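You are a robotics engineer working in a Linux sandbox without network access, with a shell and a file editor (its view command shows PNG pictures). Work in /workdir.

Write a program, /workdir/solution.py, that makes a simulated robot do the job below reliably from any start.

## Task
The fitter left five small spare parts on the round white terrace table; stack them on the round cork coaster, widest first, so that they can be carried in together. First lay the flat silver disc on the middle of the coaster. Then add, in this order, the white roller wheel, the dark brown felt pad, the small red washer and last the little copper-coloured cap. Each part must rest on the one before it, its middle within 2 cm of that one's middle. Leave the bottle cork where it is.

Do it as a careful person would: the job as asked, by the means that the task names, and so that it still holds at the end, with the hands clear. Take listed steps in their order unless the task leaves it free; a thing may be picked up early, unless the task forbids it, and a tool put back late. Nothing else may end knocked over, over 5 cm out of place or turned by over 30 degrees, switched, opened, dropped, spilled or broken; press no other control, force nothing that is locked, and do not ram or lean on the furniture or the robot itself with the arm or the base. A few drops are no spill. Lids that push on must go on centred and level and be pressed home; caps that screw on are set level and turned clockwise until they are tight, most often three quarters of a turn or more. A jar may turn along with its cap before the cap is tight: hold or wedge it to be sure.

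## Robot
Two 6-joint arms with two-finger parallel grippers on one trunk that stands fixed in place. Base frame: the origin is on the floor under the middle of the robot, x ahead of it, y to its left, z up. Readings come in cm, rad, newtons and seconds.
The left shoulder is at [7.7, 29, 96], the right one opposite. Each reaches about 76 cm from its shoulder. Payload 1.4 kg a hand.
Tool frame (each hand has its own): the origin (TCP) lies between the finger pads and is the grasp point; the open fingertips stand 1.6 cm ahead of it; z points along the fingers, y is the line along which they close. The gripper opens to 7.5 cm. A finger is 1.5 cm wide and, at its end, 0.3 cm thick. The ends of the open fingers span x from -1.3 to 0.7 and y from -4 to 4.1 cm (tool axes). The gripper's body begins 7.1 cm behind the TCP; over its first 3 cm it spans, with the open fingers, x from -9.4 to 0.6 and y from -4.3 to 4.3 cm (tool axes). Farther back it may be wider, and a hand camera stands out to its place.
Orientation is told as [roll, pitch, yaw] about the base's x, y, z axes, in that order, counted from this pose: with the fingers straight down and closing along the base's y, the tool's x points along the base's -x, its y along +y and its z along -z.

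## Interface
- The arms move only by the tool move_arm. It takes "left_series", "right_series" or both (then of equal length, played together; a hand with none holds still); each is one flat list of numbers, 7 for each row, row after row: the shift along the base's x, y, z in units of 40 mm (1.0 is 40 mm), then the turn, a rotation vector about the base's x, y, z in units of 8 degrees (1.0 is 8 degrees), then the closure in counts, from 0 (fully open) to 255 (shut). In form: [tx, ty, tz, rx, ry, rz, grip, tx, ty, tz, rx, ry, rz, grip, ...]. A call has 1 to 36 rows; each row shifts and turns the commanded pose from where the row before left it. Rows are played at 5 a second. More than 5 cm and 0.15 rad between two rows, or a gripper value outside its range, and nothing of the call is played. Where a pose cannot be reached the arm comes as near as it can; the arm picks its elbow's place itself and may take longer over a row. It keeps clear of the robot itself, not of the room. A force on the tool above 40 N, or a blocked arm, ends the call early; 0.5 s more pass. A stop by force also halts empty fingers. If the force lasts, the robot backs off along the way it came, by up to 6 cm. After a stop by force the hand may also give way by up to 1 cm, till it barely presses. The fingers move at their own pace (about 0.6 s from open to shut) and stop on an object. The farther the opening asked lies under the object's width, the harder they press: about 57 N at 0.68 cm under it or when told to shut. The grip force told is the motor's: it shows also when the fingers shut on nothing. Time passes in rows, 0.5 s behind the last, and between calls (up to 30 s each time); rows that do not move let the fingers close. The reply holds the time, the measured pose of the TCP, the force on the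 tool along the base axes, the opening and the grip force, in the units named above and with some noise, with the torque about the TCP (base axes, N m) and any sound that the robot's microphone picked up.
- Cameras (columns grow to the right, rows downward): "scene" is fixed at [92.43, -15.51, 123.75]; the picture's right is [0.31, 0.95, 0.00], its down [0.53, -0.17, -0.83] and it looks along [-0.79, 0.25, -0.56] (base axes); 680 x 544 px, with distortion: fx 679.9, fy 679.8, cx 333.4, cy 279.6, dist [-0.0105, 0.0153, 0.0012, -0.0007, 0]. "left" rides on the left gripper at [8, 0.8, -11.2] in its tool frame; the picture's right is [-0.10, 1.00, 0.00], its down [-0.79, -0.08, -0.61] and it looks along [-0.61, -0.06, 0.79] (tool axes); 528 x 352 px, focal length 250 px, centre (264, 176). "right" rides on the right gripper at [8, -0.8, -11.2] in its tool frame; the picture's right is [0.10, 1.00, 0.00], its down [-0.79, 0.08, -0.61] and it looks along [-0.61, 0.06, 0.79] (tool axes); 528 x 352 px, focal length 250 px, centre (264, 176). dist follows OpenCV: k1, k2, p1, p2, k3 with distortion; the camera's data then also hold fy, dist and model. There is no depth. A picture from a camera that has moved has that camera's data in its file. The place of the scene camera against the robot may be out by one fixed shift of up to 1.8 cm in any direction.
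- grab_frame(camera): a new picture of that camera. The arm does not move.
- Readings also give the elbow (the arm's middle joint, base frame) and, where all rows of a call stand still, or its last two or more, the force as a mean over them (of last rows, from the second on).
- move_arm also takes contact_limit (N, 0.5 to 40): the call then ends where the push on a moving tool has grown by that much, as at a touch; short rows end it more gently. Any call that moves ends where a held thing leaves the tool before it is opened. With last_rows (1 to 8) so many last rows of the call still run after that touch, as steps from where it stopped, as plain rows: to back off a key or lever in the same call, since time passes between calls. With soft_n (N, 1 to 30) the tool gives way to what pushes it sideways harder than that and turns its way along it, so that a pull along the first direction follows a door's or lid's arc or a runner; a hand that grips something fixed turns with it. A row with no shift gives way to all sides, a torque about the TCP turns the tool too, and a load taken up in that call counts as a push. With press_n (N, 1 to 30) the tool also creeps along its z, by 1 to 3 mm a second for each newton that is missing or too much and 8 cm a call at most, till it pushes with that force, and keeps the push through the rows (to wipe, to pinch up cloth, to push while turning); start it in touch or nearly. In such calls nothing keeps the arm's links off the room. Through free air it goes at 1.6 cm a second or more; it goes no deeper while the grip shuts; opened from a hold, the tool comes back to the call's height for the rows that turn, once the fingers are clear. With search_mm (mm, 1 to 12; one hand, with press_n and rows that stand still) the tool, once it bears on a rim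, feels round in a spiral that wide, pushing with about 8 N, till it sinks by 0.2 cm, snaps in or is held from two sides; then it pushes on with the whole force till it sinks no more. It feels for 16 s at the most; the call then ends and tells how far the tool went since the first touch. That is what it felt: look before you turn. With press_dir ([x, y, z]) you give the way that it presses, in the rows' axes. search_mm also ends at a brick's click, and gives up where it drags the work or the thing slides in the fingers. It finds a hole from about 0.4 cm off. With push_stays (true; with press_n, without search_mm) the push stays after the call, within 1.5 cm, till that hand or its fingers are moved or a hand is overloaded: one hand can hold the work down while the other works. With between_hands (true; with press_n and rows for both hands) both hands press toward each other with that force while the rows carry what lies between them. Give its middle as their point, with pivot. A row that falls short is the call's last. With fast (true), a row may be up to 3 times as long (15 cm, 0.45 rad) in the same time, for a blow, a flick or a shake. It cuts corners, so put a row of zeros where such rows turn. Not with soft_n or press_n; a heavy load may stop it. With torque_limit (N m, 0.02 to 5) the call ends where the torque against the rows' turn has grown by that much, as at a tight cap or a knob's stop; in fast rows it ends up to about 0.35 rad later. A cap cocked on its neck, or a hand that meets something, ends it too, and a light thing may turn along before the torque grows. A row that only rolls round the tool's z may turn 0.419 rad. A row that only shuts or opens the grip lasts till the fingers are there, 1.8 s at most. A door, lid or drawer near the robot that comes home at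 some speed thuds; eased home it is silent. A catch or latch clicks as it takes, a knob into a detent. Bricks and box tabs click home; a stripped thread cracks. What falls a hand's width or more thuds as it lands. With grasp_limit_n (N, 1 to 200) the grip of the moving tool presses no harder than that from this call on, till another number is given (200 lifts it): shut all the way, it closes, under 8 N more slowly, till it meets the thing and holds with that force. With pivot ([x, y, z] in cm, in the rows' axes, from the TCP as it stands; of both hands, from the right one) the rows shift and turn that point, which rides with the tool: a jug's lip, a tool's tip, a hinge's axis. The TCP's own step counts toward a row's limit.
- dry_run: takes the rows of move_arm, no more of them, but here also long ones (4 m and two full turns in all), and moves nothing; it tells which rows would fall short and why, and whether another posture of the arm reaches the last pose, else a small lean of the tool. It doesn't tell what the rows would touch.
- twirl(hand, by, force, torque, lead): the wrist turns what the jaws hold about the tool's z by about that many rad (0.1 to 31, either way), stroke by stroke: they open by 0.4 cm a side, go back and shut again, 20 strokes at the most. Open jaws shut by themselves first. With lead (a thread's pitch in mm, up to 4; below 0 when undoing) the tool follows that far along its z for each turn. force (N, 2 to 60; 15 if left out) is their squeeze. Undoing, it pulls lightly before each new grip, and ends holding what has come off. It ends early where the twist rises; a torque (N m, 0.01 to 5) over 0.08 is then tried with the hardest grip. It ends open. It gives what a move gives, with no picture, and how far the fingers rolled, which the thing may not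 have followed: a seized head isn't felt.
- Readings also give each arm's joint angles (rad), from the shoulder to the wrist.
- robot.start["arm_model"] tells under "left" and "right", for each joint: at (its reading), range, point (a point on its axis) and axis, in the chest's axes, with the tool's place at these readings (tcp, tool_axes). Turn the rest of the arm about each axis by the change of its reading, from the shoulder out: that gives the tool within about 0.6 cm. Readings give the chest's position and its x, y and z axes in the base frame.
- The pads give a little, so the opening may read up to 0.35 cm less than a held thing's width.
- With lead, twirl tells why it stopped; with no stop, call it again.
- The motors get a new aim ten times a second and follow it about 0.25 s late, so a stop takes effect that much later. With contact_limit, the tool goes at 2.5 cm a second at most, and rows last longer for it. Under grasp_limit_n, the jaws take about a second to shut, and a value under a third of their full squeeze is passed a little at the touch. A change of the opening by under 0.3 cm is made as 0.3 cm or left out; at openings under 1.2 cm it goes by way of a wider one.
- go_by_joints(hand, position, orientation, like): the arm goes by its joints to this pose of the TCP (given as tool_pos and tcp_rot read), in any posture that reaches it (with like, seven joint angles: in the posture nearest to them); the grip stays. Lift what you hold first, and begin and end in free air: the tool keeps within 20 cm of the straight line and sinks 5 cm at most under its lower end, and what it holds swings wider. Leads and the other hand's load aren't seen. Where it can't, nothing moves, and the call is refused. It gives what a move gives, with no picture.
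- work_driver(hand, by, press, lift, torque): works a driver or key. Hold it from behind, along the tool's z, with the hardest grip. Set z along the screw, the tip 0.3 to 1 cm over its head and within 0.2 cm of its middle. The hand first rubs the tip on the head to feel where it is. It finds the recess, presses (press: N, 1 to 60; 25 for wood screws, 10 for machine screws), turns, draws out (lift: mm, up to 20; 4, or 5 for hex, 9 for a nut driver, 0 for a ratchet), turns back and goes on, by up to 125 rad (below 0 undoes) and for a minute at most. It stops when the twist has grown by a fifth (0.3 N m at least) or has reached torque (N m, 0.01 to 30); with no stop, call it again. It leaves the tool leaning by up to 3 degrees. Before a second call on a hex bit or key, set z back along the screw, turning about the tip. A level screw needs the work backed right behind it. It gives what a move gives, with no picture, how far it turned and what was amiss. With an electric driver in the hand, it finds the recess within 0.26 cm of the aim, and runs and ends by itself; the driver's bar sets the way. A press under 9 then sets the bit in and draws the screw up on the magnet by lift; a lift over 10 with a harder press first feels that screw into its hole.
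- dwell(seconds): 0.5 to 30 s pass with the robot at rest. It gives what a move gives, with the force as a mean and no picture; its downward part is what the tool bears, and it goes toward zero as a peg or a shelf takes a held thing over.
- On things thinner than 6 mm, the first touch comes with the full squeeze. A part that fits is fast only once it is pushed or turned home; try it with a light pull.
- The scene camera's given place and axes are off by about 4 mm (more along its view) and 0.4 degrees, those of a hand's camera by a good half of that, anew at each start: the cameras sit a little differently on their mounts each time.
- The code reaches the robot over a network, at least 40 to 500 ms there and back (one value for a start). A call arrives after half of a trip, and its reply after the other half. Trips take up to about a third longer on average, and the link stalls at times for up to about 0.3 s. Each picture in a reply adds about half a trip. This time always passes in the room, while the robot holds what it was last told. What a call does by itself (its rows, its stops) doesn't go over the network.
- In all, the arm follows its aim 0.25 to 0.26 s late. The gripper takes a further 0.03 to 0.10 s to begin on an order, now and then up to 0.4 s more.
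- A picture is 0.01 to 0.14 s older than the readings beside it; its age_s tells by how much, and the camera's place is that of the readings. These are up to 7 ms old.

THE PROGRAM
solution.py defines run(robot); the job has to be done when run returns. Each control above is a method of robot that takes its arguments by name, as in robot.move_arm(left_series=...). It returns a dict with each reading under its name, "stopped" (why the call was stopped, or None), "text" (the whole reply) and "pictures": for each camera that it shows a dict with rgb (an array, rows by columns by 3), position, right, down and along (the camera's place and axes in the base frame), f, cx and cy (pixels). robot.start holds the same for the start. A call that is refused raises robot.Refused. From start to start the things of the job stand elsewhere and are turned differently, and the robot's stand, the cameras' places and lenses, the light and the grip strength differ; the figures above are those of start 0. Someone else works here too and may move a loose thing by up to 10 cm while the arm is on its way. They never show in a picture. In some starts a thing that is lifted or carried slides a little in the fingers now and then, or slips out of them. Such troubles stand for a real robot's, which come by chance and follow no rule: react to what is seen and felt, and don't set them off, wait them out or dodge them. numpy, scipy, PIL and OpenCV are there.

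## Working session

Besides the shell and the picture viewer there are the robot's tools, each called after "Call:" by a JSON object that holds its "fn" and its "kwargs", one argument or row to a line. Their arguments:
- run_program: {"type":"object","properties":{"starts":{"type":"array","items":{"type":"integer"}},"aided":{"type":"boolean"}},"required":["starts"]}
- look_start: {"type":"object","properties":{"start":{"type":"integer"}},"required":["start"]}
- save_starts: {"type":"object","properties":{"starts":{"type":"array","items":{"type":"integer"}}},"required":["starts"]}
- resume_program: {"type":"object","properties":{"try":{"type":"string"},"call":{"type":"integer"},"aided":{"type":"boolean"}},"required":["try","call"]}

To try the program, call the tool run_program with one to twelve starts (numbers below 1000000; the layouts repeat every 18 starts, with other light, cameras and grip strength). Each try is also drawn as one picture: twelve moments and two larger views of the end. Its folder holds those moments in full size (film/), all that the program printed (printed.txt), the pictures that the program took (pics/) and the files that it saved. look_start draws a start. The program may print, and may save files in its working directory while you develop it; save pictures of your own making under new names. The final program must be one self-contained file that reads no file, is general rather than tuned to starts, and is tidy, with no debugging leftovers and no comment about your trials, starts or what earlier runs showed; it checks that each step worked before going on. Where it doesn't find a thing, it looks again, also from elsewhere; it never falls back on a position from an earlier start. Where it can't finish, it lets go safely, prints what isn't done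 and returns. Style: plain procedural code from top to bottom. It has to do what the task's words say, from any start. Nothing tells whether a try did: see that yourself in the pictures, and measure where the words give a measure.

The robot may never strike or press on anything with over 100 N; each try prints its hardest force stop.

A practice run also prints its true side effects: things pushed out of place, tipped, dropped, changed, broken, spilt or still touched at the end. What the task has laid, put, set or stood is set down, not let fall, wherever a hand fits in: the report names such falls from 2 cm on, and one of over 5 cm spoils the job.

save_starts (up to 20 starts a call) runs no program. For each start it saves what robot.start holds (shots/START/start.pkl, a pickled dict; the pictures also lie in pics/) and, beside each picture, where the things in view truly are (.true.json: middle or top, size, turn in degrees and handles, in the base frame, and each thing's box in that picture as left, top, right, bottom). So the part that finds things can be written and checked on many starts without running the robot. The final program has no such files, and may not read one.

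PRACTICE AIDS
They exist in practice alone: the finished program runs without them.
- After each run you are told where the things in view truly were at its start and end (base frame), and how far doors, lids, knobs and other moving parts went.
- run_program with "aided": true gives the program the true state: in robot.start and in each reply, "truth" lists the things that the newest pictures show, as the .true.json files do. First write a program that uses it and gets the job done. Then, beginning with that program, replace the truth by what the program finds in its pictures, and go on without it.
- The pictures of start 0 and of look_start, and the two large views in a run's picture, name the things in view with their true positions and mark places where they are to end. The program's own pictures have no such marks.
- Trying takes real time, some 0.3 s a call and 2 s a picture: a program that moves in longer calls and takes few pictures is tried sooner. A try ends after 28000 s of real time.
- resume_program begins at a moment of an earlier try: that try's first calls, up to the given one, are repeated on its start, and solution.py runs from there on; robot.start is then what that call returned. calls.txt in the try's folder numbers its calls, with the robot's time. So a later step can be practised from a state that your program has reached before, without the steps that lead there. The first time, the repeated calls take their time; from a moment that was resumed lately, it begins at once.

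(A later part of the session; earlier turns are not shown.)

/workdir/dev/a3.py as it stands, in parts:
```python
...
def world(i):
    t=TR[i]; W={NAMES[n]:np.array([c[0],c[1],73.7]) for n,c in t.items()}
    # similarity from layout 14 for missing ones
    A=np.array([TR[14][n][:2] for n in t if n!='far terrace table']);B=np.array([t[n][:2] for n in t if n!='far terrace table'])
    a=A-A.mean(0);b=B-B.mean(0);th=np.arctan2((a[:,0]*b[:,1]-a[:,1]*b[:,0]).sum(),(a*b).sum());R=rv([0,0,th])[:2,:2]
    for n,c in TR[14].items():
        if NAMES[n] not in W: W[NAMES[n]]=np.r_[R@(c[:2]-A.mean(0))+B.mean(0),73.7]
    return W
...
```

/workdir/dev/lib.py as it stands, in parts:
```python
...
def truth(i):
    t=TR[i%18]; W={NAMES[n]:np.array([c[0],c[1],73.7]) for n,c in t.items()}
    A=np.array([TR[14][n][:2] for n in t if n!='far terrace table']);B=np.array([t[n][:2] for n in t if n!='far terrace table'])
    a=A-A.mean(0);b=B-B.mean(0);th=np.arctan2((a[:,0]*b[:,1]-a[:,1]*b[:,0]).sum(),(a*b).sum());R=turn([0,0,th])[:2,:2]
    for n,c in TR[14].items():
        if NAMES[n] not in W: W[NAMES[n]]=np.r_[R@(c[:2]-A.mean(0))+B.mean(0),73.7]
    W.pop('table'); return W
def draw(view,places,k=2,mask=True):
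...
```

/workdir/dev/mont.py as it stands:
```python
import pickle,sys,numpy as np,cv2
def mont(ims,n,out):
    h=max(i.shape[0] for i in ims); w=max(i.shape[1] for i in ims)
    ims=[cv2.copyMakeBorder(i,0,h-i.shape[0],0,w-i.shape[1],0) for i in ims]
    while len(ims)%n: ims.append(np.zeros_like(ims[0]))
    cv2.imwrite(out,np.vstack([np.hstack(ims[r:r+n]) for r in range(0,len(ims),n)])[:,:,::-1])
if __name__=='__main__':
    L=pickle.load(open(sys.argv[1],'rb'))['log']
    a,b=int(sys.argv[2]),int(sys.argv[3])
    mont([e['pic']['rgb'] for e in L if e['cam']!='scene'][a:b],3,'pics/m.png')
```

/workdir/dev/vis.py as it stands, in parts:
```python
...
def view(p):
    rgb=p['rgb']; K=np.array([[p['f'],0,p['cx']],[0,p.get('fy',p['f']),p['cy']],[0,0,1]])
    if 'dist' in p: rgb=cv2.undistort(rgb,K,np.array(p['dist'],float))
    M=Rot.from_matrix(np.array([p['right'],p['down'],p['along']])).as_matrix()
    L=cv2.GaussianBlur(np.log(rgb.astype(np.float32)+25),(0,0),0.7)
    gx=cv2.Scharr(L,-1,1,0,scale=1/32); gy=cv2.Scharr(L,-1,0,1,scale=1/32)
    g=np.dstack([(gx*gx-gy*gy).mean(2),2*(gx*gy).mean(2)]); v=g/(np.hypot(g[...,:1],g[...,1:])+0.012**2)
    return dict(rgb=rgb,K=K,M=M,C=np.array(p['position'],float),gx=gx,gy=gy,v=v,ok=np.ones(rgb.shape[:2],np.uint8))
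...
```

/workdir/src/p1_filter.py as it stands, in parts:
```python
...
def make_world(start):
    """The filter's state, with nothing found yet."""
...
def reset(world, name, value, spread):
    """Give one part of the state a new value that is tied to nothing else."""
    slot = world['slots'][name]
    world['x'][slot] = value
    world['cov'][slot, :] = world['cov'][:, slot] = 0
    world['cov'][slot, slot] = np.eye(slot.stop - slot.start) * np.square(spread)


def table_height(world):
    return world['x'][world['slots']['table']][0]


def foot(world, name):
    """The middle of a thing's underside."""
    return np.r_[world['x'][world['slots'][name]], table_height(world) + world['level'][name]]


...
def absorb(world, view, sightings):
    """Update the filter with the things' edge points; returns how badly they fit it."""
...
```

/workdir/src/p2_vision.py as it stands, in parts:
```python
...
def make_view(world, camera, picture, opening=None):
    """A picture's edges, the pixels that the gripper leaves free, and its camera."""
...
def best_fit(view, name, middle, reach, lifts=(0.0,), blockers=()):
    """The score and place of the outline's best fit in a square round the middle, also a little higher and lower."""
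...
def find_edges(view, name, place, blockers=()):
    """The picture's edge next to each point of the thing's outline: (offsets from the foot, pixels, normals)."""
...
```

```bash
cd /workdir; cat src/p2_vision.py; cat dev/lib.py; cat dev/base.py; cat dev/a8.py
```

```text
# ---------------------------------------------------------------- pictures

def make_view(world, camera, picture, opening=None):
    """A picture's edges, the pixels that the gripper leaves free, and its camera."""
    rgb = picture['rgb']
    focal = np.array([picture['f'], picture.get('fy', picture['f'])])
    centre = np.array([picture['cx'], picture['cy']]) - 0.5
    if picture.get('dist') is not None:
        lens = np.array([[focal[0], 0, centre[0]], [0, focal[1], centre[1]], [0, 0, 1]])
        rgb = cv2.undistort(rgb, lens, np.array(picture['dist'], float))
    shade = cv2.GaussianBlur(np.log(rgb.astype(np.float32) + 60), (0, 0), 0.7)
    gx, gy = cv2.Scharr(shade, -1, 1, 0, scale=1 / 32), cv2.Scharr(shade, -1, 0, 1, scale=1 / 32)
    doubled = np.dstack([(gx * gx - gy * gy).mean(2), (2 * gx * gy).mean(2)])
    doubled /= np.hypot(doubled[..., :1], doubled[..., 1:]) + 0.008 ** 2
    view = {'rgb': rgb, 'gx': gx, 'gy': gy, 'focal': focal, 'centre': centre}
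    eye = np.array(picture['position'], float)
    axes = Rotation.from_matrix(np.array([picture['right'], picture['down'], picture['along']]).T).as_matrix()
    free = np.zeros(rgb.shape[:2], np.float32)
    free[3:-3, 3:-3] = 1
    if camera == 'scene':
        rows = np.zeros((6, len(world['x'])))
        rows[:, world['slots']['scene']] = np.eye(6)
        view.update(frame=(eye, axes), mount=(np.zeros(3), np.eye(3)), rows=rows)
    else:
        arm = world['arms'][camera]
        rot = axes @ arm['mount'][1].T
        pos = eye - rot @ arm['mount'][0]
        view.update(frame=(pos, rot), mount=arm['mount'], rows=error_map(world, camera, pos, rot, inverse(arm, pos, rot)))
        free[gripper_mask(view, arm, opening)] = 0
    view['edge'] = np.dstack([doubled * free[..., None], free])
    reset(world, 'jitter', 0.0, world['spreads']['jitter'])
    aim_view(world, view)
    return view


def gripper_mask(view, arm, opening):
    own = dict(view, eye=arm['mount'][0] - arm.get('tip_shift', 0), axes=arm['mount'][1])
    mask = np.zeros(view['rgb'].shape[:2], np.uint8)
    for side in (-1, 1):
        corners = (np.array(FINGER) + [0, opening / 2, 0]) * [1, side, 1]
        cv2.fillConvexPoly(mask, cv2.convexHull(np.round(project(own, corners)).astype(np.int32)), 1)
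    mask[255:, 60:470] = 1
    grow = 5 if 'tip_shift' in arm else 15
    return cv2.dilate(mask, np.ones((grow, grow), np.uint8)) > 0


def project(view, points):
    seen = (points - view['eye']) @ view['axes']
    return seen[..., :2] / np.maximum(seen[..., 2:], 0.01) * view['focal'] + view['centre']


def sample(image, pixels):
    """The image's values at any array of pixel places; zero outside it."""
    flat = np.clip(pixels, -99, 9999).astype(np.float32).reshape(-1, 2)
    padded = np.vstack([flat, np.zeros((-len(flat) % 512, 2), np.float32)]).reshape(-1, 512, 2)
    values = cv2.remap(image, padded, None, cv2.INTER_LINEAR).reshape((-1,) + image.shape[2:])
    return values[:len(flat)].reshape(pixels.shape[:-1] + image.shape[2:])


def outline(view, name, place):
    """Points on the edges that a thing standing here shows (from its foot), and their normals in the picture."""
    radius, height, hole = SHAPES[name]
    to_eye = view['eye'] - place
    facing = np.arctan2(to_eye[1], to_eye[0])
    near = np.arccos(radius / max(radius, length(to_eye[:2])))
    count = 80 if name == 'coaster' else 40
    angles = (np.arange(count) + 0.5) / count * 2 * np.pi - np.pi
    front = np.abs(angles) < near
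    arcs = [(radius, height, angles[~front]), (radius, 0, angles[front])]
    if height > 1:
        arcs.append((radius, height, angles[front][::2]))
    if hole:
        arcs.append((hole, height, angles[::2]))
    points, tangents = [], []
    for ring, z, arc in arcs:
        c, s = np.cos(arc + facing), np.sin(arc + facing)
        points.append(np.c_[ring * c, ring * s, z + 0 * c])
        tangents.append(np.c_[-s, c, 0 * c] * (-1 if ring == hole else 1))
    for side in (-1, 1) if height > 1 and near > 0.3 else ():
        z = np.arange(0.25, height, 0.25)
        at = facing + side * near
        points.append(np.c_[0 * z + radius * np.cos(at), 0 * z + radius * np.sin(at), z])
        tangents.append(np.tile(side * UP, (len(z), 1)))
    points, tangents = np.vstack(points), np.vstack(tangents)
    along = project(view, place + points + 0.01 * tangents) - project(view, place + points)
    along /= np.linalg.norm(along, axis=1, keepdims=True) + 1e-12
    return points, np.c_[-along[:, 1], along[:, 0]]


def hidden(view, points, blockers):
    """Which points lie behind one of the blockers, each a (name, place of its foot)."""
    behind = np.zeros(len(points), bool)
    rays = view['eye'] - points
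    for name, place in blockers:
        radius, height, _ = SHAPES[name]
        low = np.maximum((place[2] - points[:, 2]) / rays[:, 2], 0)
        high = (place[2] + height - points[:, 2]) / rays[:, 2]
        to_axis = place[:2] - points[:, :2]
        nearest = np.sum(to_axis * rays[:, :2], axis=1) / np.sum(rays[:, :2] ** 2, axis=1)
        nearest = np.minimum(np.maximum(nearest, low), high)
        gap = np.linalg.norm(to_axis - nearest[:, None] * rays[:, :2], axis=1)
        behind |= (high > 1e-4) & (gap < radius + 0.12)
    return behind


def agreement(view, pixels, normals):
    """How well the picture's edges run across the normals (-1 to 1), and whether the pixels are free."""
    edge = sample(view['edge'], pixels)
    nx, ny = normals[..., 0], normals[..., 1]
    return edge[..., 0] * (nx * nx - ny * ny) + edge[..., 1] * 2 * nx * ny, edge[..., 2]


def best_fit(view, name, middle, reach, lifts=(0.0,), blockers=()):
    """The score and place of the outline's best fit in a square round the middle, also a little higher and lower."""
    depth = (middle - view['eye']) @ view['axes'][:, 2]
    if depth < 5:
        return 0.0, middle
    points, normals = outline(view, name, middle)
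    whole = len(points)
    shown = ~hidden(view, middle + points, blockers)
    points, normals = points[shown], normals[shown]
    if len(points) < 0.3 * whole:
        return 0.0, middle
    best = middle
    for half, step in ((reach, 1.4), (1.5 * depth / view['focal'][0], 0.4)):
        ticks = np.linspace(-half, half, 2 * int(half * view['focal'][0] / depth / step + 1) + 1)
        grid = np.stack(np.meshgrid(ticks, ticks, [0.0]), axis=-1).reshape(-1, 3)
        towards_eye = (view['eye'] - middle) / (view['eye'] - middle)[2]
        places = np.vstack([best + grid + lift * towards_eye for lift in lifts])
        fits, free = agreement(view, project(view, places[:, None] + points), normals)
        scores = fits.sum(1) / np.maximum(free.sum(1), 0.6 * len(points))
        best, lifts = places[scores.argmax()], (0.0,)
    return float(scores.max()), best


def find_edges(view, name, place, blockers=()):
    """The picture's edge next to each point of the thing's outline: (offsets from the foot, pixels, normals)."""
    points, normals = outline(view, name, place)
    pixels = project(view, place + points)
    steps = np.arange(-2.25, 2.3, 0.25)
    lines = pixels[:, None] + steps[:, None] * normals[:, None]
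    across = sample(view['gx'], lines) * normals[:, None, :1] + sample(view['gy'], lines) * normals[:, None, 1:]
    strength = cv2.GaussianBlur(np.linalg.norm(across, axis=2), (7, 1), 1.3)
    peak = strength.argmax(1)
    pixels = pixels + steps[peak, None] * normals
    fits, free = agreement(view, pixels, normals)
    good = (peak > 0) & (peak < len(steps) - 1) & (fits > 0.25) & (free > 0.99) & ~hidden(view, place + points, blockers)
    return points[good], pixels[good], normals[good]


def colours(view, name, place):
    """The median colours of a thing's top and of the ground round it."""
    radius, height, hole = SHAPES[name]
    angles = np.linspace(0, 2 * np.pi, 24, endpoint=False)
    circle = np.c_[np.cos(angles), np.sin(angles), 0 * angles]
    inner = (hole + np.array([0.35, 0.65]) * (radius - hole))[:, None, None] * circle + height * UP
    outer = (radius + np.array([0.6, 1.2]))[:, None, None] * circle
    medians = []
    for points in (inner, outer):
        pixels = project(view, place + points.reshape(-1, 3))
        free = sample(view['edge'], pixels)[:, 2] > 0.99
        medians.append(np.median(sample(view['rgb'], pixels[free]), axis=0) if free.sum() > 4 else np.ones(3))
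    return medians
import glob,pickle,json,sys
sys.path.insert(0,'/workdir/dev')
for f in sorted(glob.glob('/workdir/src/p*.py')): exec(compile(open(f).read(),f,'exec'))
from mont import mont
np.set_printoptions(precision=2,suppress=True,linewidth=200)
NAMES={'shower screen':'disc','cork coaster':'coaster','door roller':'roller','felt pad':'pad','tap washer':'washer','pipe cap':'cap','far terrace table':'table','cork':'cork'}
TR=pickle.load(open('/workdir/dev/truth.pkl','rb'))
def truth(i):
    t=TR[i%18]; W={NAMES[n]:np.array([c[0],c[1],73.7]) for n,c in t.items()}
    A=np.array([TR[14][n][:2] for n in t if n!='far terrace table']);B=np.array([t[n][:2] for n in t if n!='far terrace table'])
    a=A-A.mean(0);b=B-B.mean(0);th=np.arctan2((a[:,0]*b[:,1]-a[:,1]*b[:,0]).sum(),(a*b).sum());R=turn([0,0,th])[:2,:2]
    for n,c in TR[14].items():
        if NAMES[n] not in W: W[NAMES[n]]=np.r_[R@(c[:2]-A.mean(0))+B.mean(0),73.7]
    W.pop('table'); return W
def draw(view,places,k=2,mask=True):
    im=cv2.resize(view['rgb'],None,fx=k,fy=k,interpolation=cv2.INTER_CUBIC)
    if mask:
        cs,_=cv2.findContours(cv2.resize((view['edge'][...,2]>.5).astype(np.uint8),None,fx=k,fy=k,interpolation=0),cv2.RETR_LIST,cv2.CHAIN_APPROX_NONE); cv2.drawContours(im,cs,-1,(255,0,255),1)
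    for n,b in places.items():
        if (b-view['eye'])@view['axes'][:,2]<3: continue
        P,N=outline(view,n,b)
        for u in project(view,P+b):
            if abs(u).max()<2000: cv2.circle(im,(int((u[0]+.5)*k),int((u[1]+.5)*k)),1 if k>1 else 0,(0,200,0),-1)
    return im
import numpy as np, pickle, time
from scipy.spatial.transform import Rotation as Rot
J=[0,1,3,4,5,6]
DOWN=np.diag([-1.,1,-1])
def rpy2R(r): return Rot.from_euler('xyz',r).as_matrix()@DOWN
def rv(v): return Rot.from_rotvec(v).as_matrix()
def lg(R): return Rot.from_matrix(R).as_rotvec()
SH={'left':np.array([6.,30]),'right':np.array([6.,-30])}
class Hand:
    def __init__(s,robot,h):
        s.robot=robot;s.h=h;s.p=np.array(robot.start[h+'_tool_pos']);s.R=rpy2R(robot.start[h+'_tcp_rot']);s.g=0;s.last=robot.start
    def go(s,p,R=None,g=None,step=3.0,hold=1,**k):
        p=np.array(p,float); R=s.R if R is None else R
        if g is not None: s.g=g
        d=p-s.p; w=lg(R@s.R.T); n=int(max(1,np.ceil(np.linalg.norm(d)/step),np.ceil(np.linalg.norm(w)/0.1)))
        rows=[list(d/n/4)+list(np.degrees(w)/n/8)+[s.g]]*n+[[0]*6+[s.g]]*hold
        while rows:
            r=s.robot.move_arm(**{s.h+'_series':[float(x) for row in rows[:36] for x in row]},**k); rows=rows[36:]
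            if r['stopped']: print('STOP',r['stopped'])
        s.p=p;s.R=R;s.last=r
        return r
def orient(h,xy,extra=0):
    d=np.array(xy[:2])-SH[h]; r=np.linalg.norm(d)
    for t in np.radians(np.arange(0,56,1)):
        if r-2-(24*np.sin(t)-4.4*np.cos(t))<46: break
    return rpy2R([0,-t-extra,np.arctan2(d[1],d[0])])
from lib import *
import time
from multiprocessing import Pool
def wide(view,name,z):
    out=[]
    for x in np.arange(18,76,6.):
        for y in np.arange(-45,46,6.):
            m=np.array([x,y,z]); u=project(view,m)
            if -40<u[0]<view['rgb'].shape[1]+40 and -40<u[1]<view['rgb'].shape[0]+40: out.append(best_fit(view,name,m,3.0))
    return sorted(out,key=lambda o:-o[0])
def one(i):
    cv2.setNumThreads(1)
    s=pickle.load(open(f'shots/{i}/start.pkl','rb')); w=make_world(s); T=truth(i); v=make_view(w,'scene',s['pictures']['scene'])
    t=time.time()
    sc,p=best_fit(v,'coaster',np.r_[T['coaster'][:2],74],4,np.arange(-4,4.1,.5)); 
    w['level']['coaster']=0; reset(w,'coaster',p[:2],10); absorb(w,v,{'coaster':find_edges(v,'coaster',p)})
    off=foot(w,'coaster')-T['coaster']; rows=[]; pl={}
    for n in SHAPES:
        sc,p=best_fit(v,n,T[n]+off,1.0); pl[n]=p
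        c=[o for o in wide(v,n,table_height(w)) if length(o[1]-p)>1.2]
        fp=[]
        for o in c[:4]:
            near=min(T,key=lambda k:length(project(v,T[k]+off+UP*SHAPES[k][1]/2)-project(v,o[1])))
            fp.append((o[0],near if length(T[near]+off-o[1])<SHAPES[near][0]+3 else '-',colours(v,n,o[1]),o[1]))
        rows.append((n,sc,colours(v,n,p),fp,p-T[n]-off))
    print(i,off,'%.0fs'%(time.time()-t),' '.join('%s %.2f/%.2f(%s)'%(r[0],r[1],r[3][0][0],r[3][0][1]) for r in rows),flush=True)
    return rows
with Pool(2) as p: R=p.map(one,range(58),1)
pickle.dump(R,open('dev/scenedet.pkl','wb'))
```

View /workdir/start0/pics/000_scene.png

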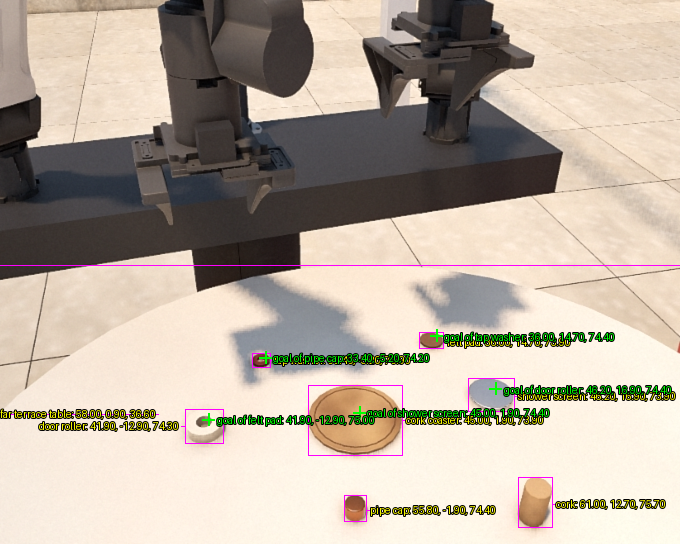

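```bash
cd /workdir; cat dev/mont.py; python3 - <<'E'
import pickle,numpy as np
np.set_printoptions(precision=2,suppress=True,linewidth=200)
for s in (0,10,15):
    L=pickle.load(open(f'runs/003_start{s}/log.pkl','rb'))
    print(s,L.keys(),len(L['log']))
    for e in L['log']:
        h=e['h']
        print(' ',e['h'],e['tag'],e['cam'],e['read'].get(str(h)+'_tool_pos'),e['read'].get(str(h)+'_tcp_rot'),e['read'].get(str(h)+'_gripper_width'))
print(L['log'][1]['pic'].keys()); print(L['log'][1]['read'].keys()); print(L['layout'])
E
```

```text
import pickle,sys,numpy as np,cv2
def mont(ims,n,out):
    h=max(i.shape[0] for i in ims); w=max(i.shape[1] for i in ims)
    ims=[cv2.copyMakeBorder(i,0,h-i.shape[0],0,w-i.shape[1],0) for i in ims]
    while len(ims)%n: ims.append(np.zeros_like(ims[0]))
    cv2.imwrite(out,np.vstack([np.hstack(ims[r:r+n]) for r in range(0,len(ims),n)])[:,:,::-1])
if __name__=='__main__':
    L=pickle.load(open(sys.argv[1],'rb'))['log']
    a,b=int(sys.argv[2]),int(sys.argv[3])
    mont([e['pic']['rgb'] for e in L if e['cam']!='scene'][a:b],3,'pics/m.png')
0 dict_keys(['start', 'log', 'layout']) 28
  left park scene [25.15, 39.94, 101.82] [0.002, 0.005, 0.487] 7.5
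  right ('cork coaster', 92) right [45.02, 1.63, 92.54] [0.0, -0.286, 0.679] 7.5
  right ('cork coaster', 84) right [45.3, 2.0, 85.11] [-0.002, -0.295, 0.681] 7.5
  right ('cork coaster', 78.5) right [45.38, 2.1, 79.5] [-0.002, -0.29, 0.681] 7.5
  right ('door roller', 92) right [41.86, -12.88, 91.62] [0.002, 0.005, 0.441] 7.5
  right ('door roller', 84) right [42.02, -12.74, 84.68] [0.002, -0.016, 0.443] 7.5
  right ('door roller', 78.5) right [42.07, -12.65, 79.12] [0.002, -0.018, 0.443] 7.5
  right ('tap washer', 92) right [33.12, -5.41, 91.46] [0.002, 0.016, 0.735] 7.5
  right ('tap washer', 84) right [33.46, -5.14, 84.55] [0.0, -0.01, 0.731] 7.5
  right ('tap washer', 78.5) right [33.5, -5.04, 79.03] [0.002, -0.014, 0.733] 7.5
  right ('pipe cap', 92) right [55.71, -1.86, 92.33] [-0.005, -0.576, 0.522] 7.5
  right ('pipe cap', 84) right [56.11, -1.64, 84.86] [-0.005, -0.588, 0.52] 7.5
  right ('pipe cap', 78.5) right [55.94, -1.57, 79.27] [-0.003, -0.583, 0.518] 7.5
  left ('cork coaster', 92) left [45.25, 2.09, 92.44] [-0.005, -0.204, -0.613] 7.5
  left ('cork coaster', 84) left [45.06, 2.12, 83.81] [-0.005, -0.192, -0.616] 7.5
  left ('cork coaster', 78.5) left [45.1, 1.96, 79.25] [-0.005, -0.206, -0.616] 7.5
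  left ('shower screen', 92) left [46.09, 16.93, 91.74] [-0.002, 0.007, -0.312] 7.5
  left ('shower screen', 84) left [46.38, 16.69, 84.71] [0.0, -0.021, -0.316] 7.5
  left ('shower screen', 78.5) left [46.28, 16.77, 78.99] [0.0, -0.014, -0.314] 7.5
  left ('felt pad', 92) left [36.15, 14.92, 91.55] [-0.004, 0.005, -0.468] 7.5
  left ('felt pad', 84) left [36.3, 14.73, 84.23] [-0.003, -0.013, -0.466] 7.5
  left ('felt pad', 78.5) left [36.19, 14.74, 78.86] [-0.003, -0.014, -0.466] 7.5
  left ('tap washer', 92) left [33.49, -5.24, 92.19] [-0.001, -0.061, -0.899] 7.5
  left ('tap washer', 84) left [33.23, -4.9, 83.81] [-0.002, -0.049, -0.902] 7.5
  left ('tap washer', 78.5) left [33.33, -5.32, 78.89] [-0.002, -0.063, -0.904] 7.5
  left ('pipe cap', 92) left [55.52, -1.64, 92.24] [0.007, -0.661, -0.578] 7.5
  left ('pipe cap', 84) left [56.01, -1.94, 84.89] [0.005, -0.675, -0.576] 7.5
  left ('pipe cap', 78.5) left [56.27, -1.88, 79.18] [0.004, -0.674, -0.573] 7.5
10 dict_keys(['start', 'log', 'layout']) 25
  left park scene [25.1, 40.23, 101.97] [0.001, 0.002, 0.484] 7.5
  right ('cork coaster', 92) right [47.61, 1.53, 92.47] [0.003, -0.384, 0.641] 7.5
  right ('cork coaster', 84) right [47.67, 1.6, 84.59] [0.004, -0.382, 0.64] 7.5
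  right ('cork coaster', 78.5) right [47.7, 1.65, 79.2] [0.004, -0.382, 0.64] 7.5
  right ('door roller', 92) right [43.95, -13.11, 91.29] [0.002, 0.014, 0.417] 7.5
  right ('door roller', 84) right [44.27, -12.84, 84.68] [0.002, -0.017, 0.419] 7.5
  right ('door roller', 78.5) right [44.33, -12.95, 79.04] [0.002, -0.014, 0.417] 7.5
  right ('tap washer', 92) right [35.94, -5.45, 91.57] [0.002, 0.0, 0.686] 7.5
  right ('tap washer', 84) right [35.88, -5.43, 84.56] [0.002, -0.012, 0.686] 7.5
  right ('tap washer', 78.5) right [35.97, -5.33, 78.93] [0.002, -0.014, 0.686] 7.5
  right ('pipe cap', 92) right [58.11, -2.19, 92.38] [-0.009, -0.672, 0.497] 7.5
  right ('pipe cap', 84) right [58.23, -2.04, 84.84] [-0.007, -0.679, 0.497] 7.5
  right ('pipe cap', 78.5) right [58.29, -2.01, 79.38] [-0.007, -0.679, 0.497] 7.5
  left ('cork coaster', 92) left [47.44, 1.65, 92.51] [-0.007, -0.284, -0.584] 7.5
  left ('cork coaster', 84) left [47.47, 1.55, 84.24] [-0.007, -0.281, -0.586] 7.5
  left ('cork coaster', 78.5) left [47.58, 1.48, 79.38] [-0.005, -0.289, -0.588] 7.5
  left ('shower screen', 92) left [48.62, 16.33, 92.6] [0.002, -0.066, -0.305] 7.5
  left ('shower screen', 84) left [48.7, 16.31, 84.69] [0.002, -0.061, -0.306] 7.5
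  left ('shower screen', 78.5) left [48.8, 16.24, 79.21] [0.002, -0.063, -0.305] 7.5
  left ('felt pad', 92) left [38.47, 14.39, 91.61] [0.0, 0.007, -0.445] 7.5
  left ('felt pad', 84) left [38.6, 14.28, 84.56] [0.0, -0.014, -0.444] 7.5
  left ('felt pad', 78.5) left [38.74, 14.29, 79.04] [0.0, -0.016, -0.442] 7.5
  left ('tap washer', 92) left [35.83, -5.54, 92.4] [-0.003, -0.132, -0.862] 7.5
  left ('tap washer', 84) left [35.7, -5.57, 84.19] [-0.004, -0.124, -0.862] 7.5
  left ('tap washer', 78.5) left [35.8, -5.75, 79.26] [-0.004, -0.138, -0.862] 7.5
15 dict_keys(['start', 'log', 'layout']) 22
  left park scene [24.99, 39.99, 101.66] [0.002, 0.008, 0.475] 7.52
  right ('cork coaster', 92) right [50.85, -6.2, 92.36] [0.005, -0.304, 0.48] 7.52
  right ('cork coaster', 84) right [50.6, -6.14, 84.03] [0.007, -0.297, 0.483] 7.52
  right ('cork coaster', 78.5) right [50.88, -5.96, 79.2] [0.007, -0.309, 0.483] 7.52
  right ('door roller', 92) right [49.37, -21.38, 92.02] [0.002, -0.038, 0.194] 7.52
  right ('door roller', 84) right [49.65, -21.23, 84.67] [0.001, -0.052, 0.195] 7.52
  right ('door roller', 78.5) right [49.53, -21.34, 79.05] [0.002, -0.049, 0.194] 7.52
  right ('felt pad', 92) right [40.19, 5.52, 92.38] [0.009, -0.237, 0.794] 7.52
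  right ('felt pad', 84) right [40.18, 5.6, 84.28] [0.007, -0.231, 0.796] 7.52
  right ('felt pad', 78.5) right [40.15, 5.6, 79.37] [0.007, -0.242, 0.796] 7.52
  right ('tap washer', 92) right [40.04, -14.53, 91.55] [0.002, 0.007, 0.421] 7.52
  right ('tap washer', 84) right [40.08, -14.52, 84.41] [0.002, -0.011, 0.423] 7.52
  right ('tap washer', 78.5) right [40.07, -14.52, 79.05] [0.002, -0.014, 0.424] 7.52
  right ('pipe cap', 92) right [61.45, -8.46, 92.35] [0.002, -0.679, 0.37] 7.52
  right ('pipe cap', 84) right [61.81, -8.53, 85.09] [0.002, -0.687, 0.367] 7.52
  right ('pipe cap', 78.5) right [62.0, -8.5, 79.52] [0.002, -0.69, 0.365] 7.52
  left ('shower screen', 92) left [49.94, 8.6, 92.47] [-0.002, -0.234, -0.44] 7.52
  left ('shower screen', 84) left [49.74, 8.73, 83.78] [-0.002, -0.211, -0.44] 7.52
  left ('shower screen', 78.5) left [49.99, 8.63, 79.61] [-0.002, -0.241, -0.441] 7.52
  left ('felt pad', 92) left [40.13, 5.07, 91.51] [0.002, 0.012, -0.629] 7.52
  left ('felt pad', 84) left [40.21, 5.1, 84.28] [0.002, -0.005, -0.627] 7.52
  left ('felt pad', 78.5) left [40.28, 5.01, 78.95] [0.002, -0.016, -0.626] 7.52
dict_keys(['position', 'right', 'down', 'along', 'f', 'cx', 'cy', 'age_s', 'rgb'])
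dict_keys(['stopped', 'text', 'time', 'left_tool_pos', 'left_tcp_rot', 'left_ft_force', 'left_wrist_torque', 'left_gripper_width', 'left_gripper_force', 'left_joint angles', 'left_elbow', 'right_tool_pos', 'right_tcp_rot', 'right_ft_force', 'right_wrist_torque', 'right_gripper_width', 'right_gripper_force', 'right_joint angles', 'right_elbow', "right joints allow a turn about the tool's z of", 'chest position', 'chest axes'])
15
```

```bash
cd /workdir; python3 dev/mont.py runs/003_start0/log.pkl 0 12
```

```text
(no output)
```

View /workdir/pics/m.png

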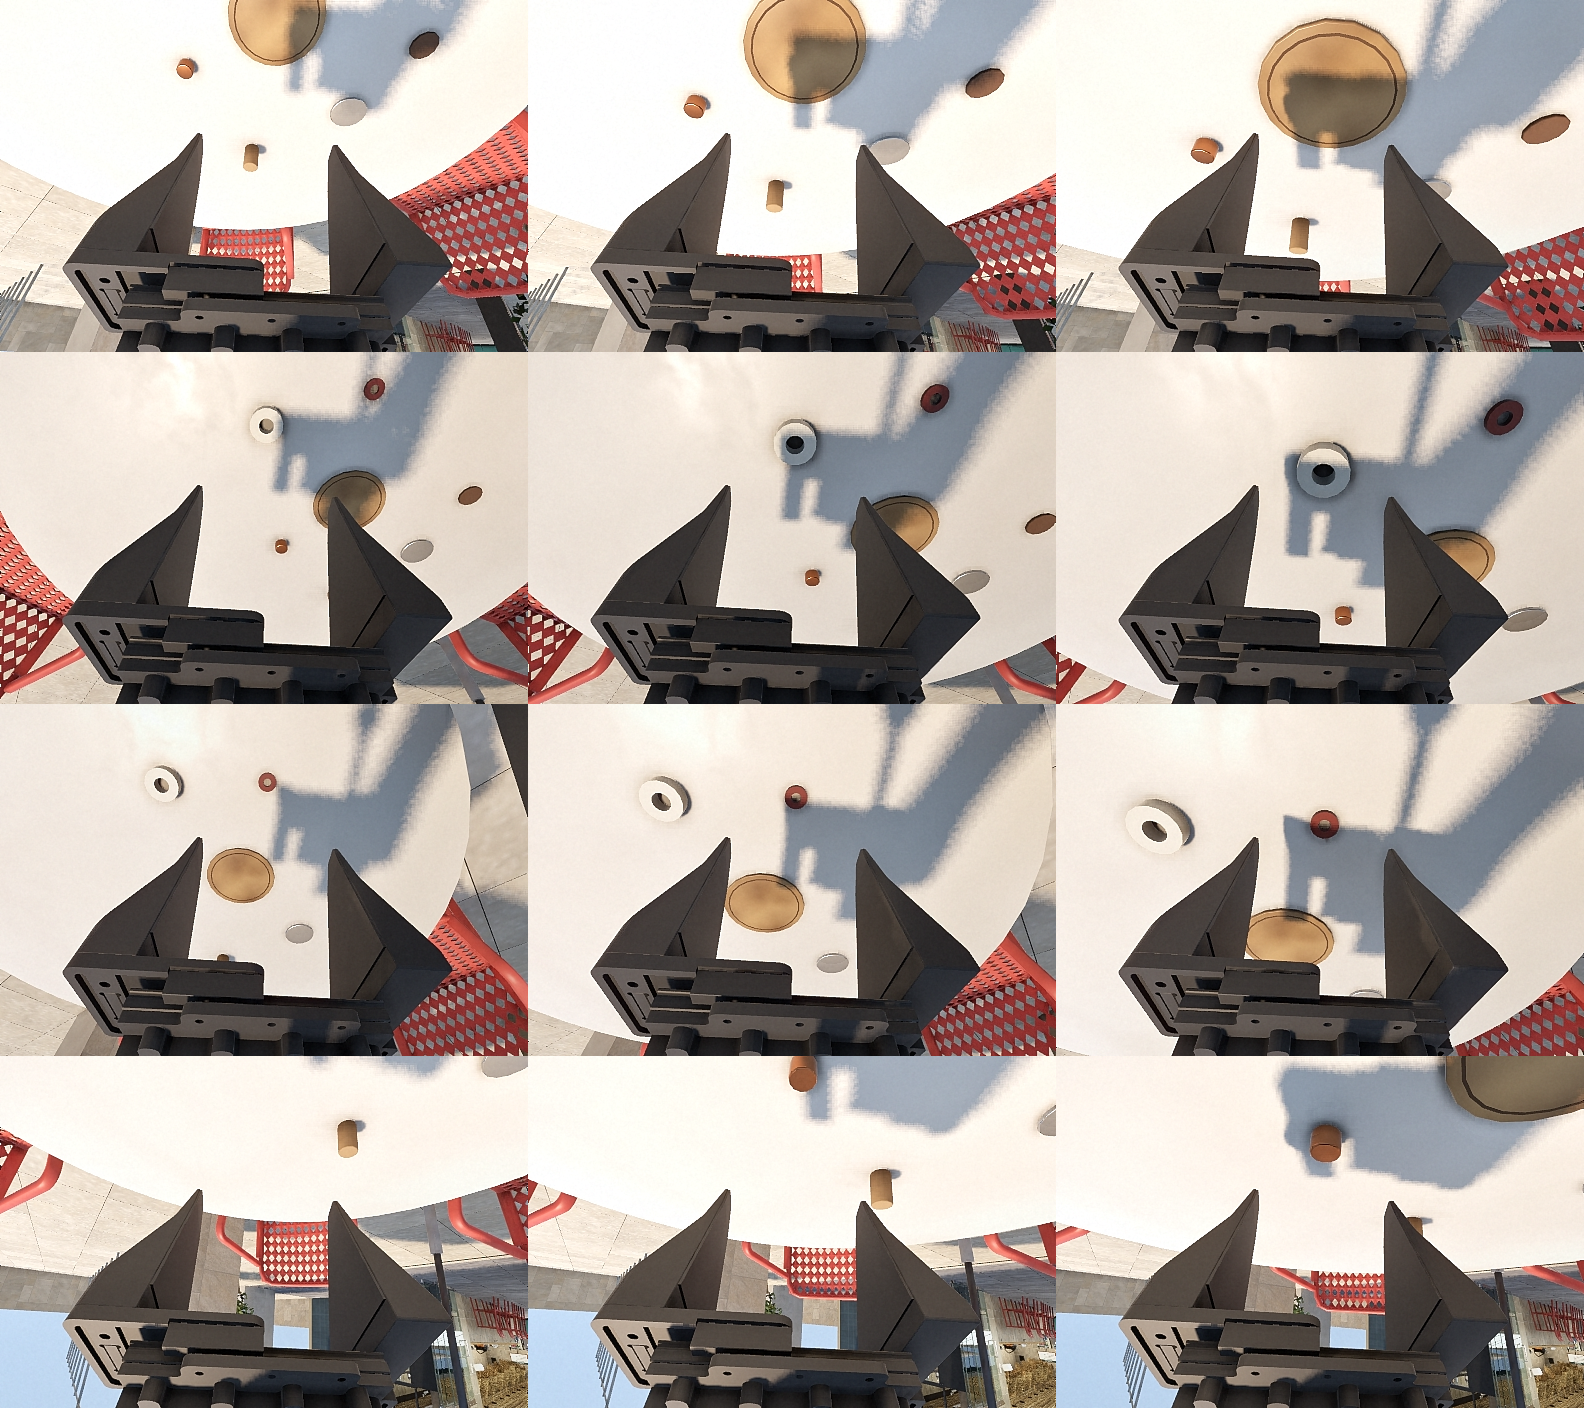

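```bash
cd /workdir; ls runs/003_start15/film runs/003_start10/film; python3 - <<'E'
import cv2,glob,numpy as np,sys
sys.path.insert(0,'dev')
from mont import mont
ims=[cv2.imread(f)[:,:,::-1] for f in sorted(glob.glob('runs/003_start15/film/*.*g'))]
print([i.shape for i in ims])
mont([ims[k] for k in (2,5,6,7)],2,'pics/m.png')
E
```

```text
runs/003_start10/film:
00_0s.png
01_5s.png
02_11s.png
03_16s.png
04_22s.png
05_29s.png
06_44s.png
07_49s.png
08_55s.png
09_62s.png
10_71s.png
11_71s.png

runs/003_start15/film:
00_0s.png
01_5s.png
02_11s.png
03_21s.png
04_28s.png
05_34s.png
06_40s.png
07_45s.png
08_53s.png
09_64s.png
10_69s.png
11_69s.png
[(400, 640, 3), (400, 640, 3), (400, 640, 3), (400, 640, 3), (400, 640, 3), (400, 640, 3), (400, 640, 3), (400, 640, 3), (400, 640, 3), (400, 640, 3), (400, 640, 3), (400, 640, 3)]
```

View /workdir/pics/m.png

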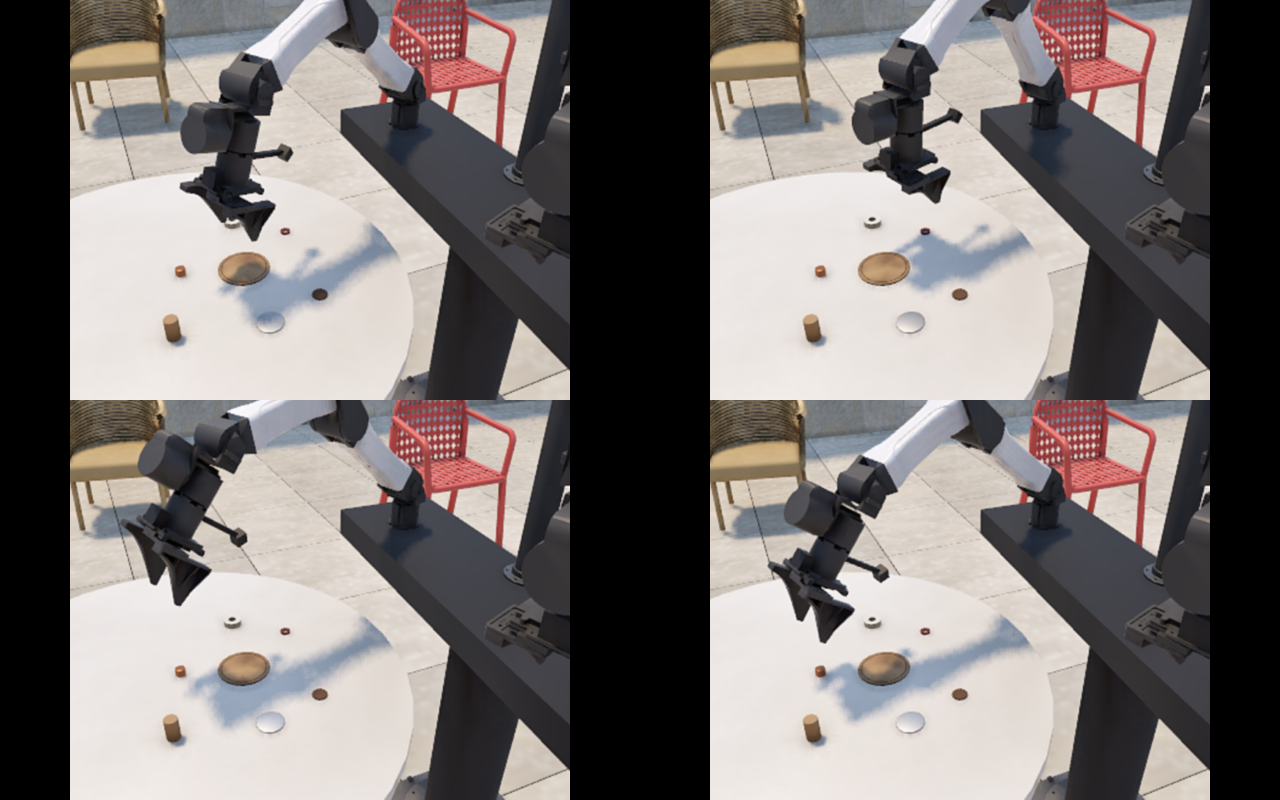

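```bash
cd /workdir; cat > dev/b1.py <<'E'
# colour / score statistics in hand pictures, using truth PnP-free tracking by the filter
from lib import *
import copy,time
def spread(world,view,name):
    place=foot(world,name); rot=view['frame'][1]
    S=-np.c_[rot,np.cross(place-view['pivot'],np.eye(3))@rot]@view['rows']
    S[:2,world['slots'][name]]+=np.eye(2); S[2,world['slots']['table']]+=1
    ray=(view['eye']-place)/(view['eye']-place)[2]
    S[:2]-=np.outer(ray[:2],S[2])
    C=S@world['cov']@S.T
    return np.sqrt(np.linalg.eigvalsh(C[:2,:2])[-1]),np.sqrt(C[2,2])
for s in (0,10,15):
    L=pickle.load(open(f'runs/003_start{s}/log.pkl','rb')); w=make_world(L['start']); T=truth(s)
    for n in T: w['level'][n]=0; reset(w,n,T[n][:2],1.5)
    ims=[]
    for k,e in enumerate(L['log']):
        t=time.time()
        v=make_view(w,e['cam'],e['pic'],7.5)
        prior=w['x'].copy(),w['cov'].copy()
        for p in range(2):
            S={};txt=''
            for n in T:
                a,b=spread(w,v,n)
                sc,pl=best_fit(v,n,foot(w,n),min(6,3*a+.3),np.arange(-int(2.5*b/.6),int(2.5*b/.6)+1)*.6,[(m,foot(w,m)) for m in T if m!=n])
                txt+=' %s %.2f(%.1f,%.1f)'%(n,sc,a,b)
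                if sc>.55: S[n]=find_edges(v,n,pl)
            w['x'],w['cov']=prior[0].copy(),prior[1].copy()
            c=absorb(w,v,S)
            if p or k<3: print(s,k,e['cam'],'cost %.1f'%c,txt,'z %.2f'%table_height(w),'%.1fs'%(time.time()-t))
        if k: ims.append(draw(v,{n:foot(w,n) for n in T},1))
    print({n:foot(w,n)-T[n] for n in T}); print(w['x'][w['slots']['left']]*10,w['x'][w['slots']['right']]*10)
    mont(ims[:12],3,f'pics/t{s}.png')
E
python3 dev/b1.py
```

```text
Traceback (most recent call last):
  File "/workdir/dev/b1.py", line 24, in <module>
    sc,pl=best_fit(v,n,foot(w,n),min(6,3*a+.3),np.arange(-int(2.5*b/.6),int(2.5*b/.6)+1)*.6,[(m,foot(w,m)) for m in T if m!=n])
          ~~~~~~~~^^^^^^^^^^^^^^^^^^^^^^^^^^^^^^^^^^^^^^^^^^^^^^^^^^^^^^^^^^^^^^^^^^^^^^^^^^^^^^^^^^^^^^^^^^^^^^^^^^^^^^^^^^^^^
  File "/workdir/src/p2_vision.py", line 132, in best_fit
    fits, free = agreement(view, project(view, places[:, None] + points), normals)
                 ~~~~~~~~~^^^^^^^^^^^^^^^^^^^^^^^^^^^^^^^^^^^^^^^^^^^^^^^^^^^^^^^^
  File "/workdir/src/p2_vision.py", line 110, in agreement
    edge = sample(view['edge'], pixels)
  File "/workdir/src/p2_vision.py", line 58, in sample
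    values = cv2.remap(image, padded, None, cv2.INTER_LINEAR).reshape((-1,) + image.shape[2:])
             ~~~~~~~~~^^^^^^^^^^^^^^^^^^^^^^^^^^^^^^^^^^^^^^^
cv2.error: OpenCV(4.12.0) /io/opencv/modules/imgproc/src/imgwarp.cpp:1713: error: (-215:Assertion failed) dst.cols < SHRT_MAX && dst.rows < SHRT_MAX && src.cols < SHRT_MAX && src.rows < SHRT_MAX in function 'remap'
```

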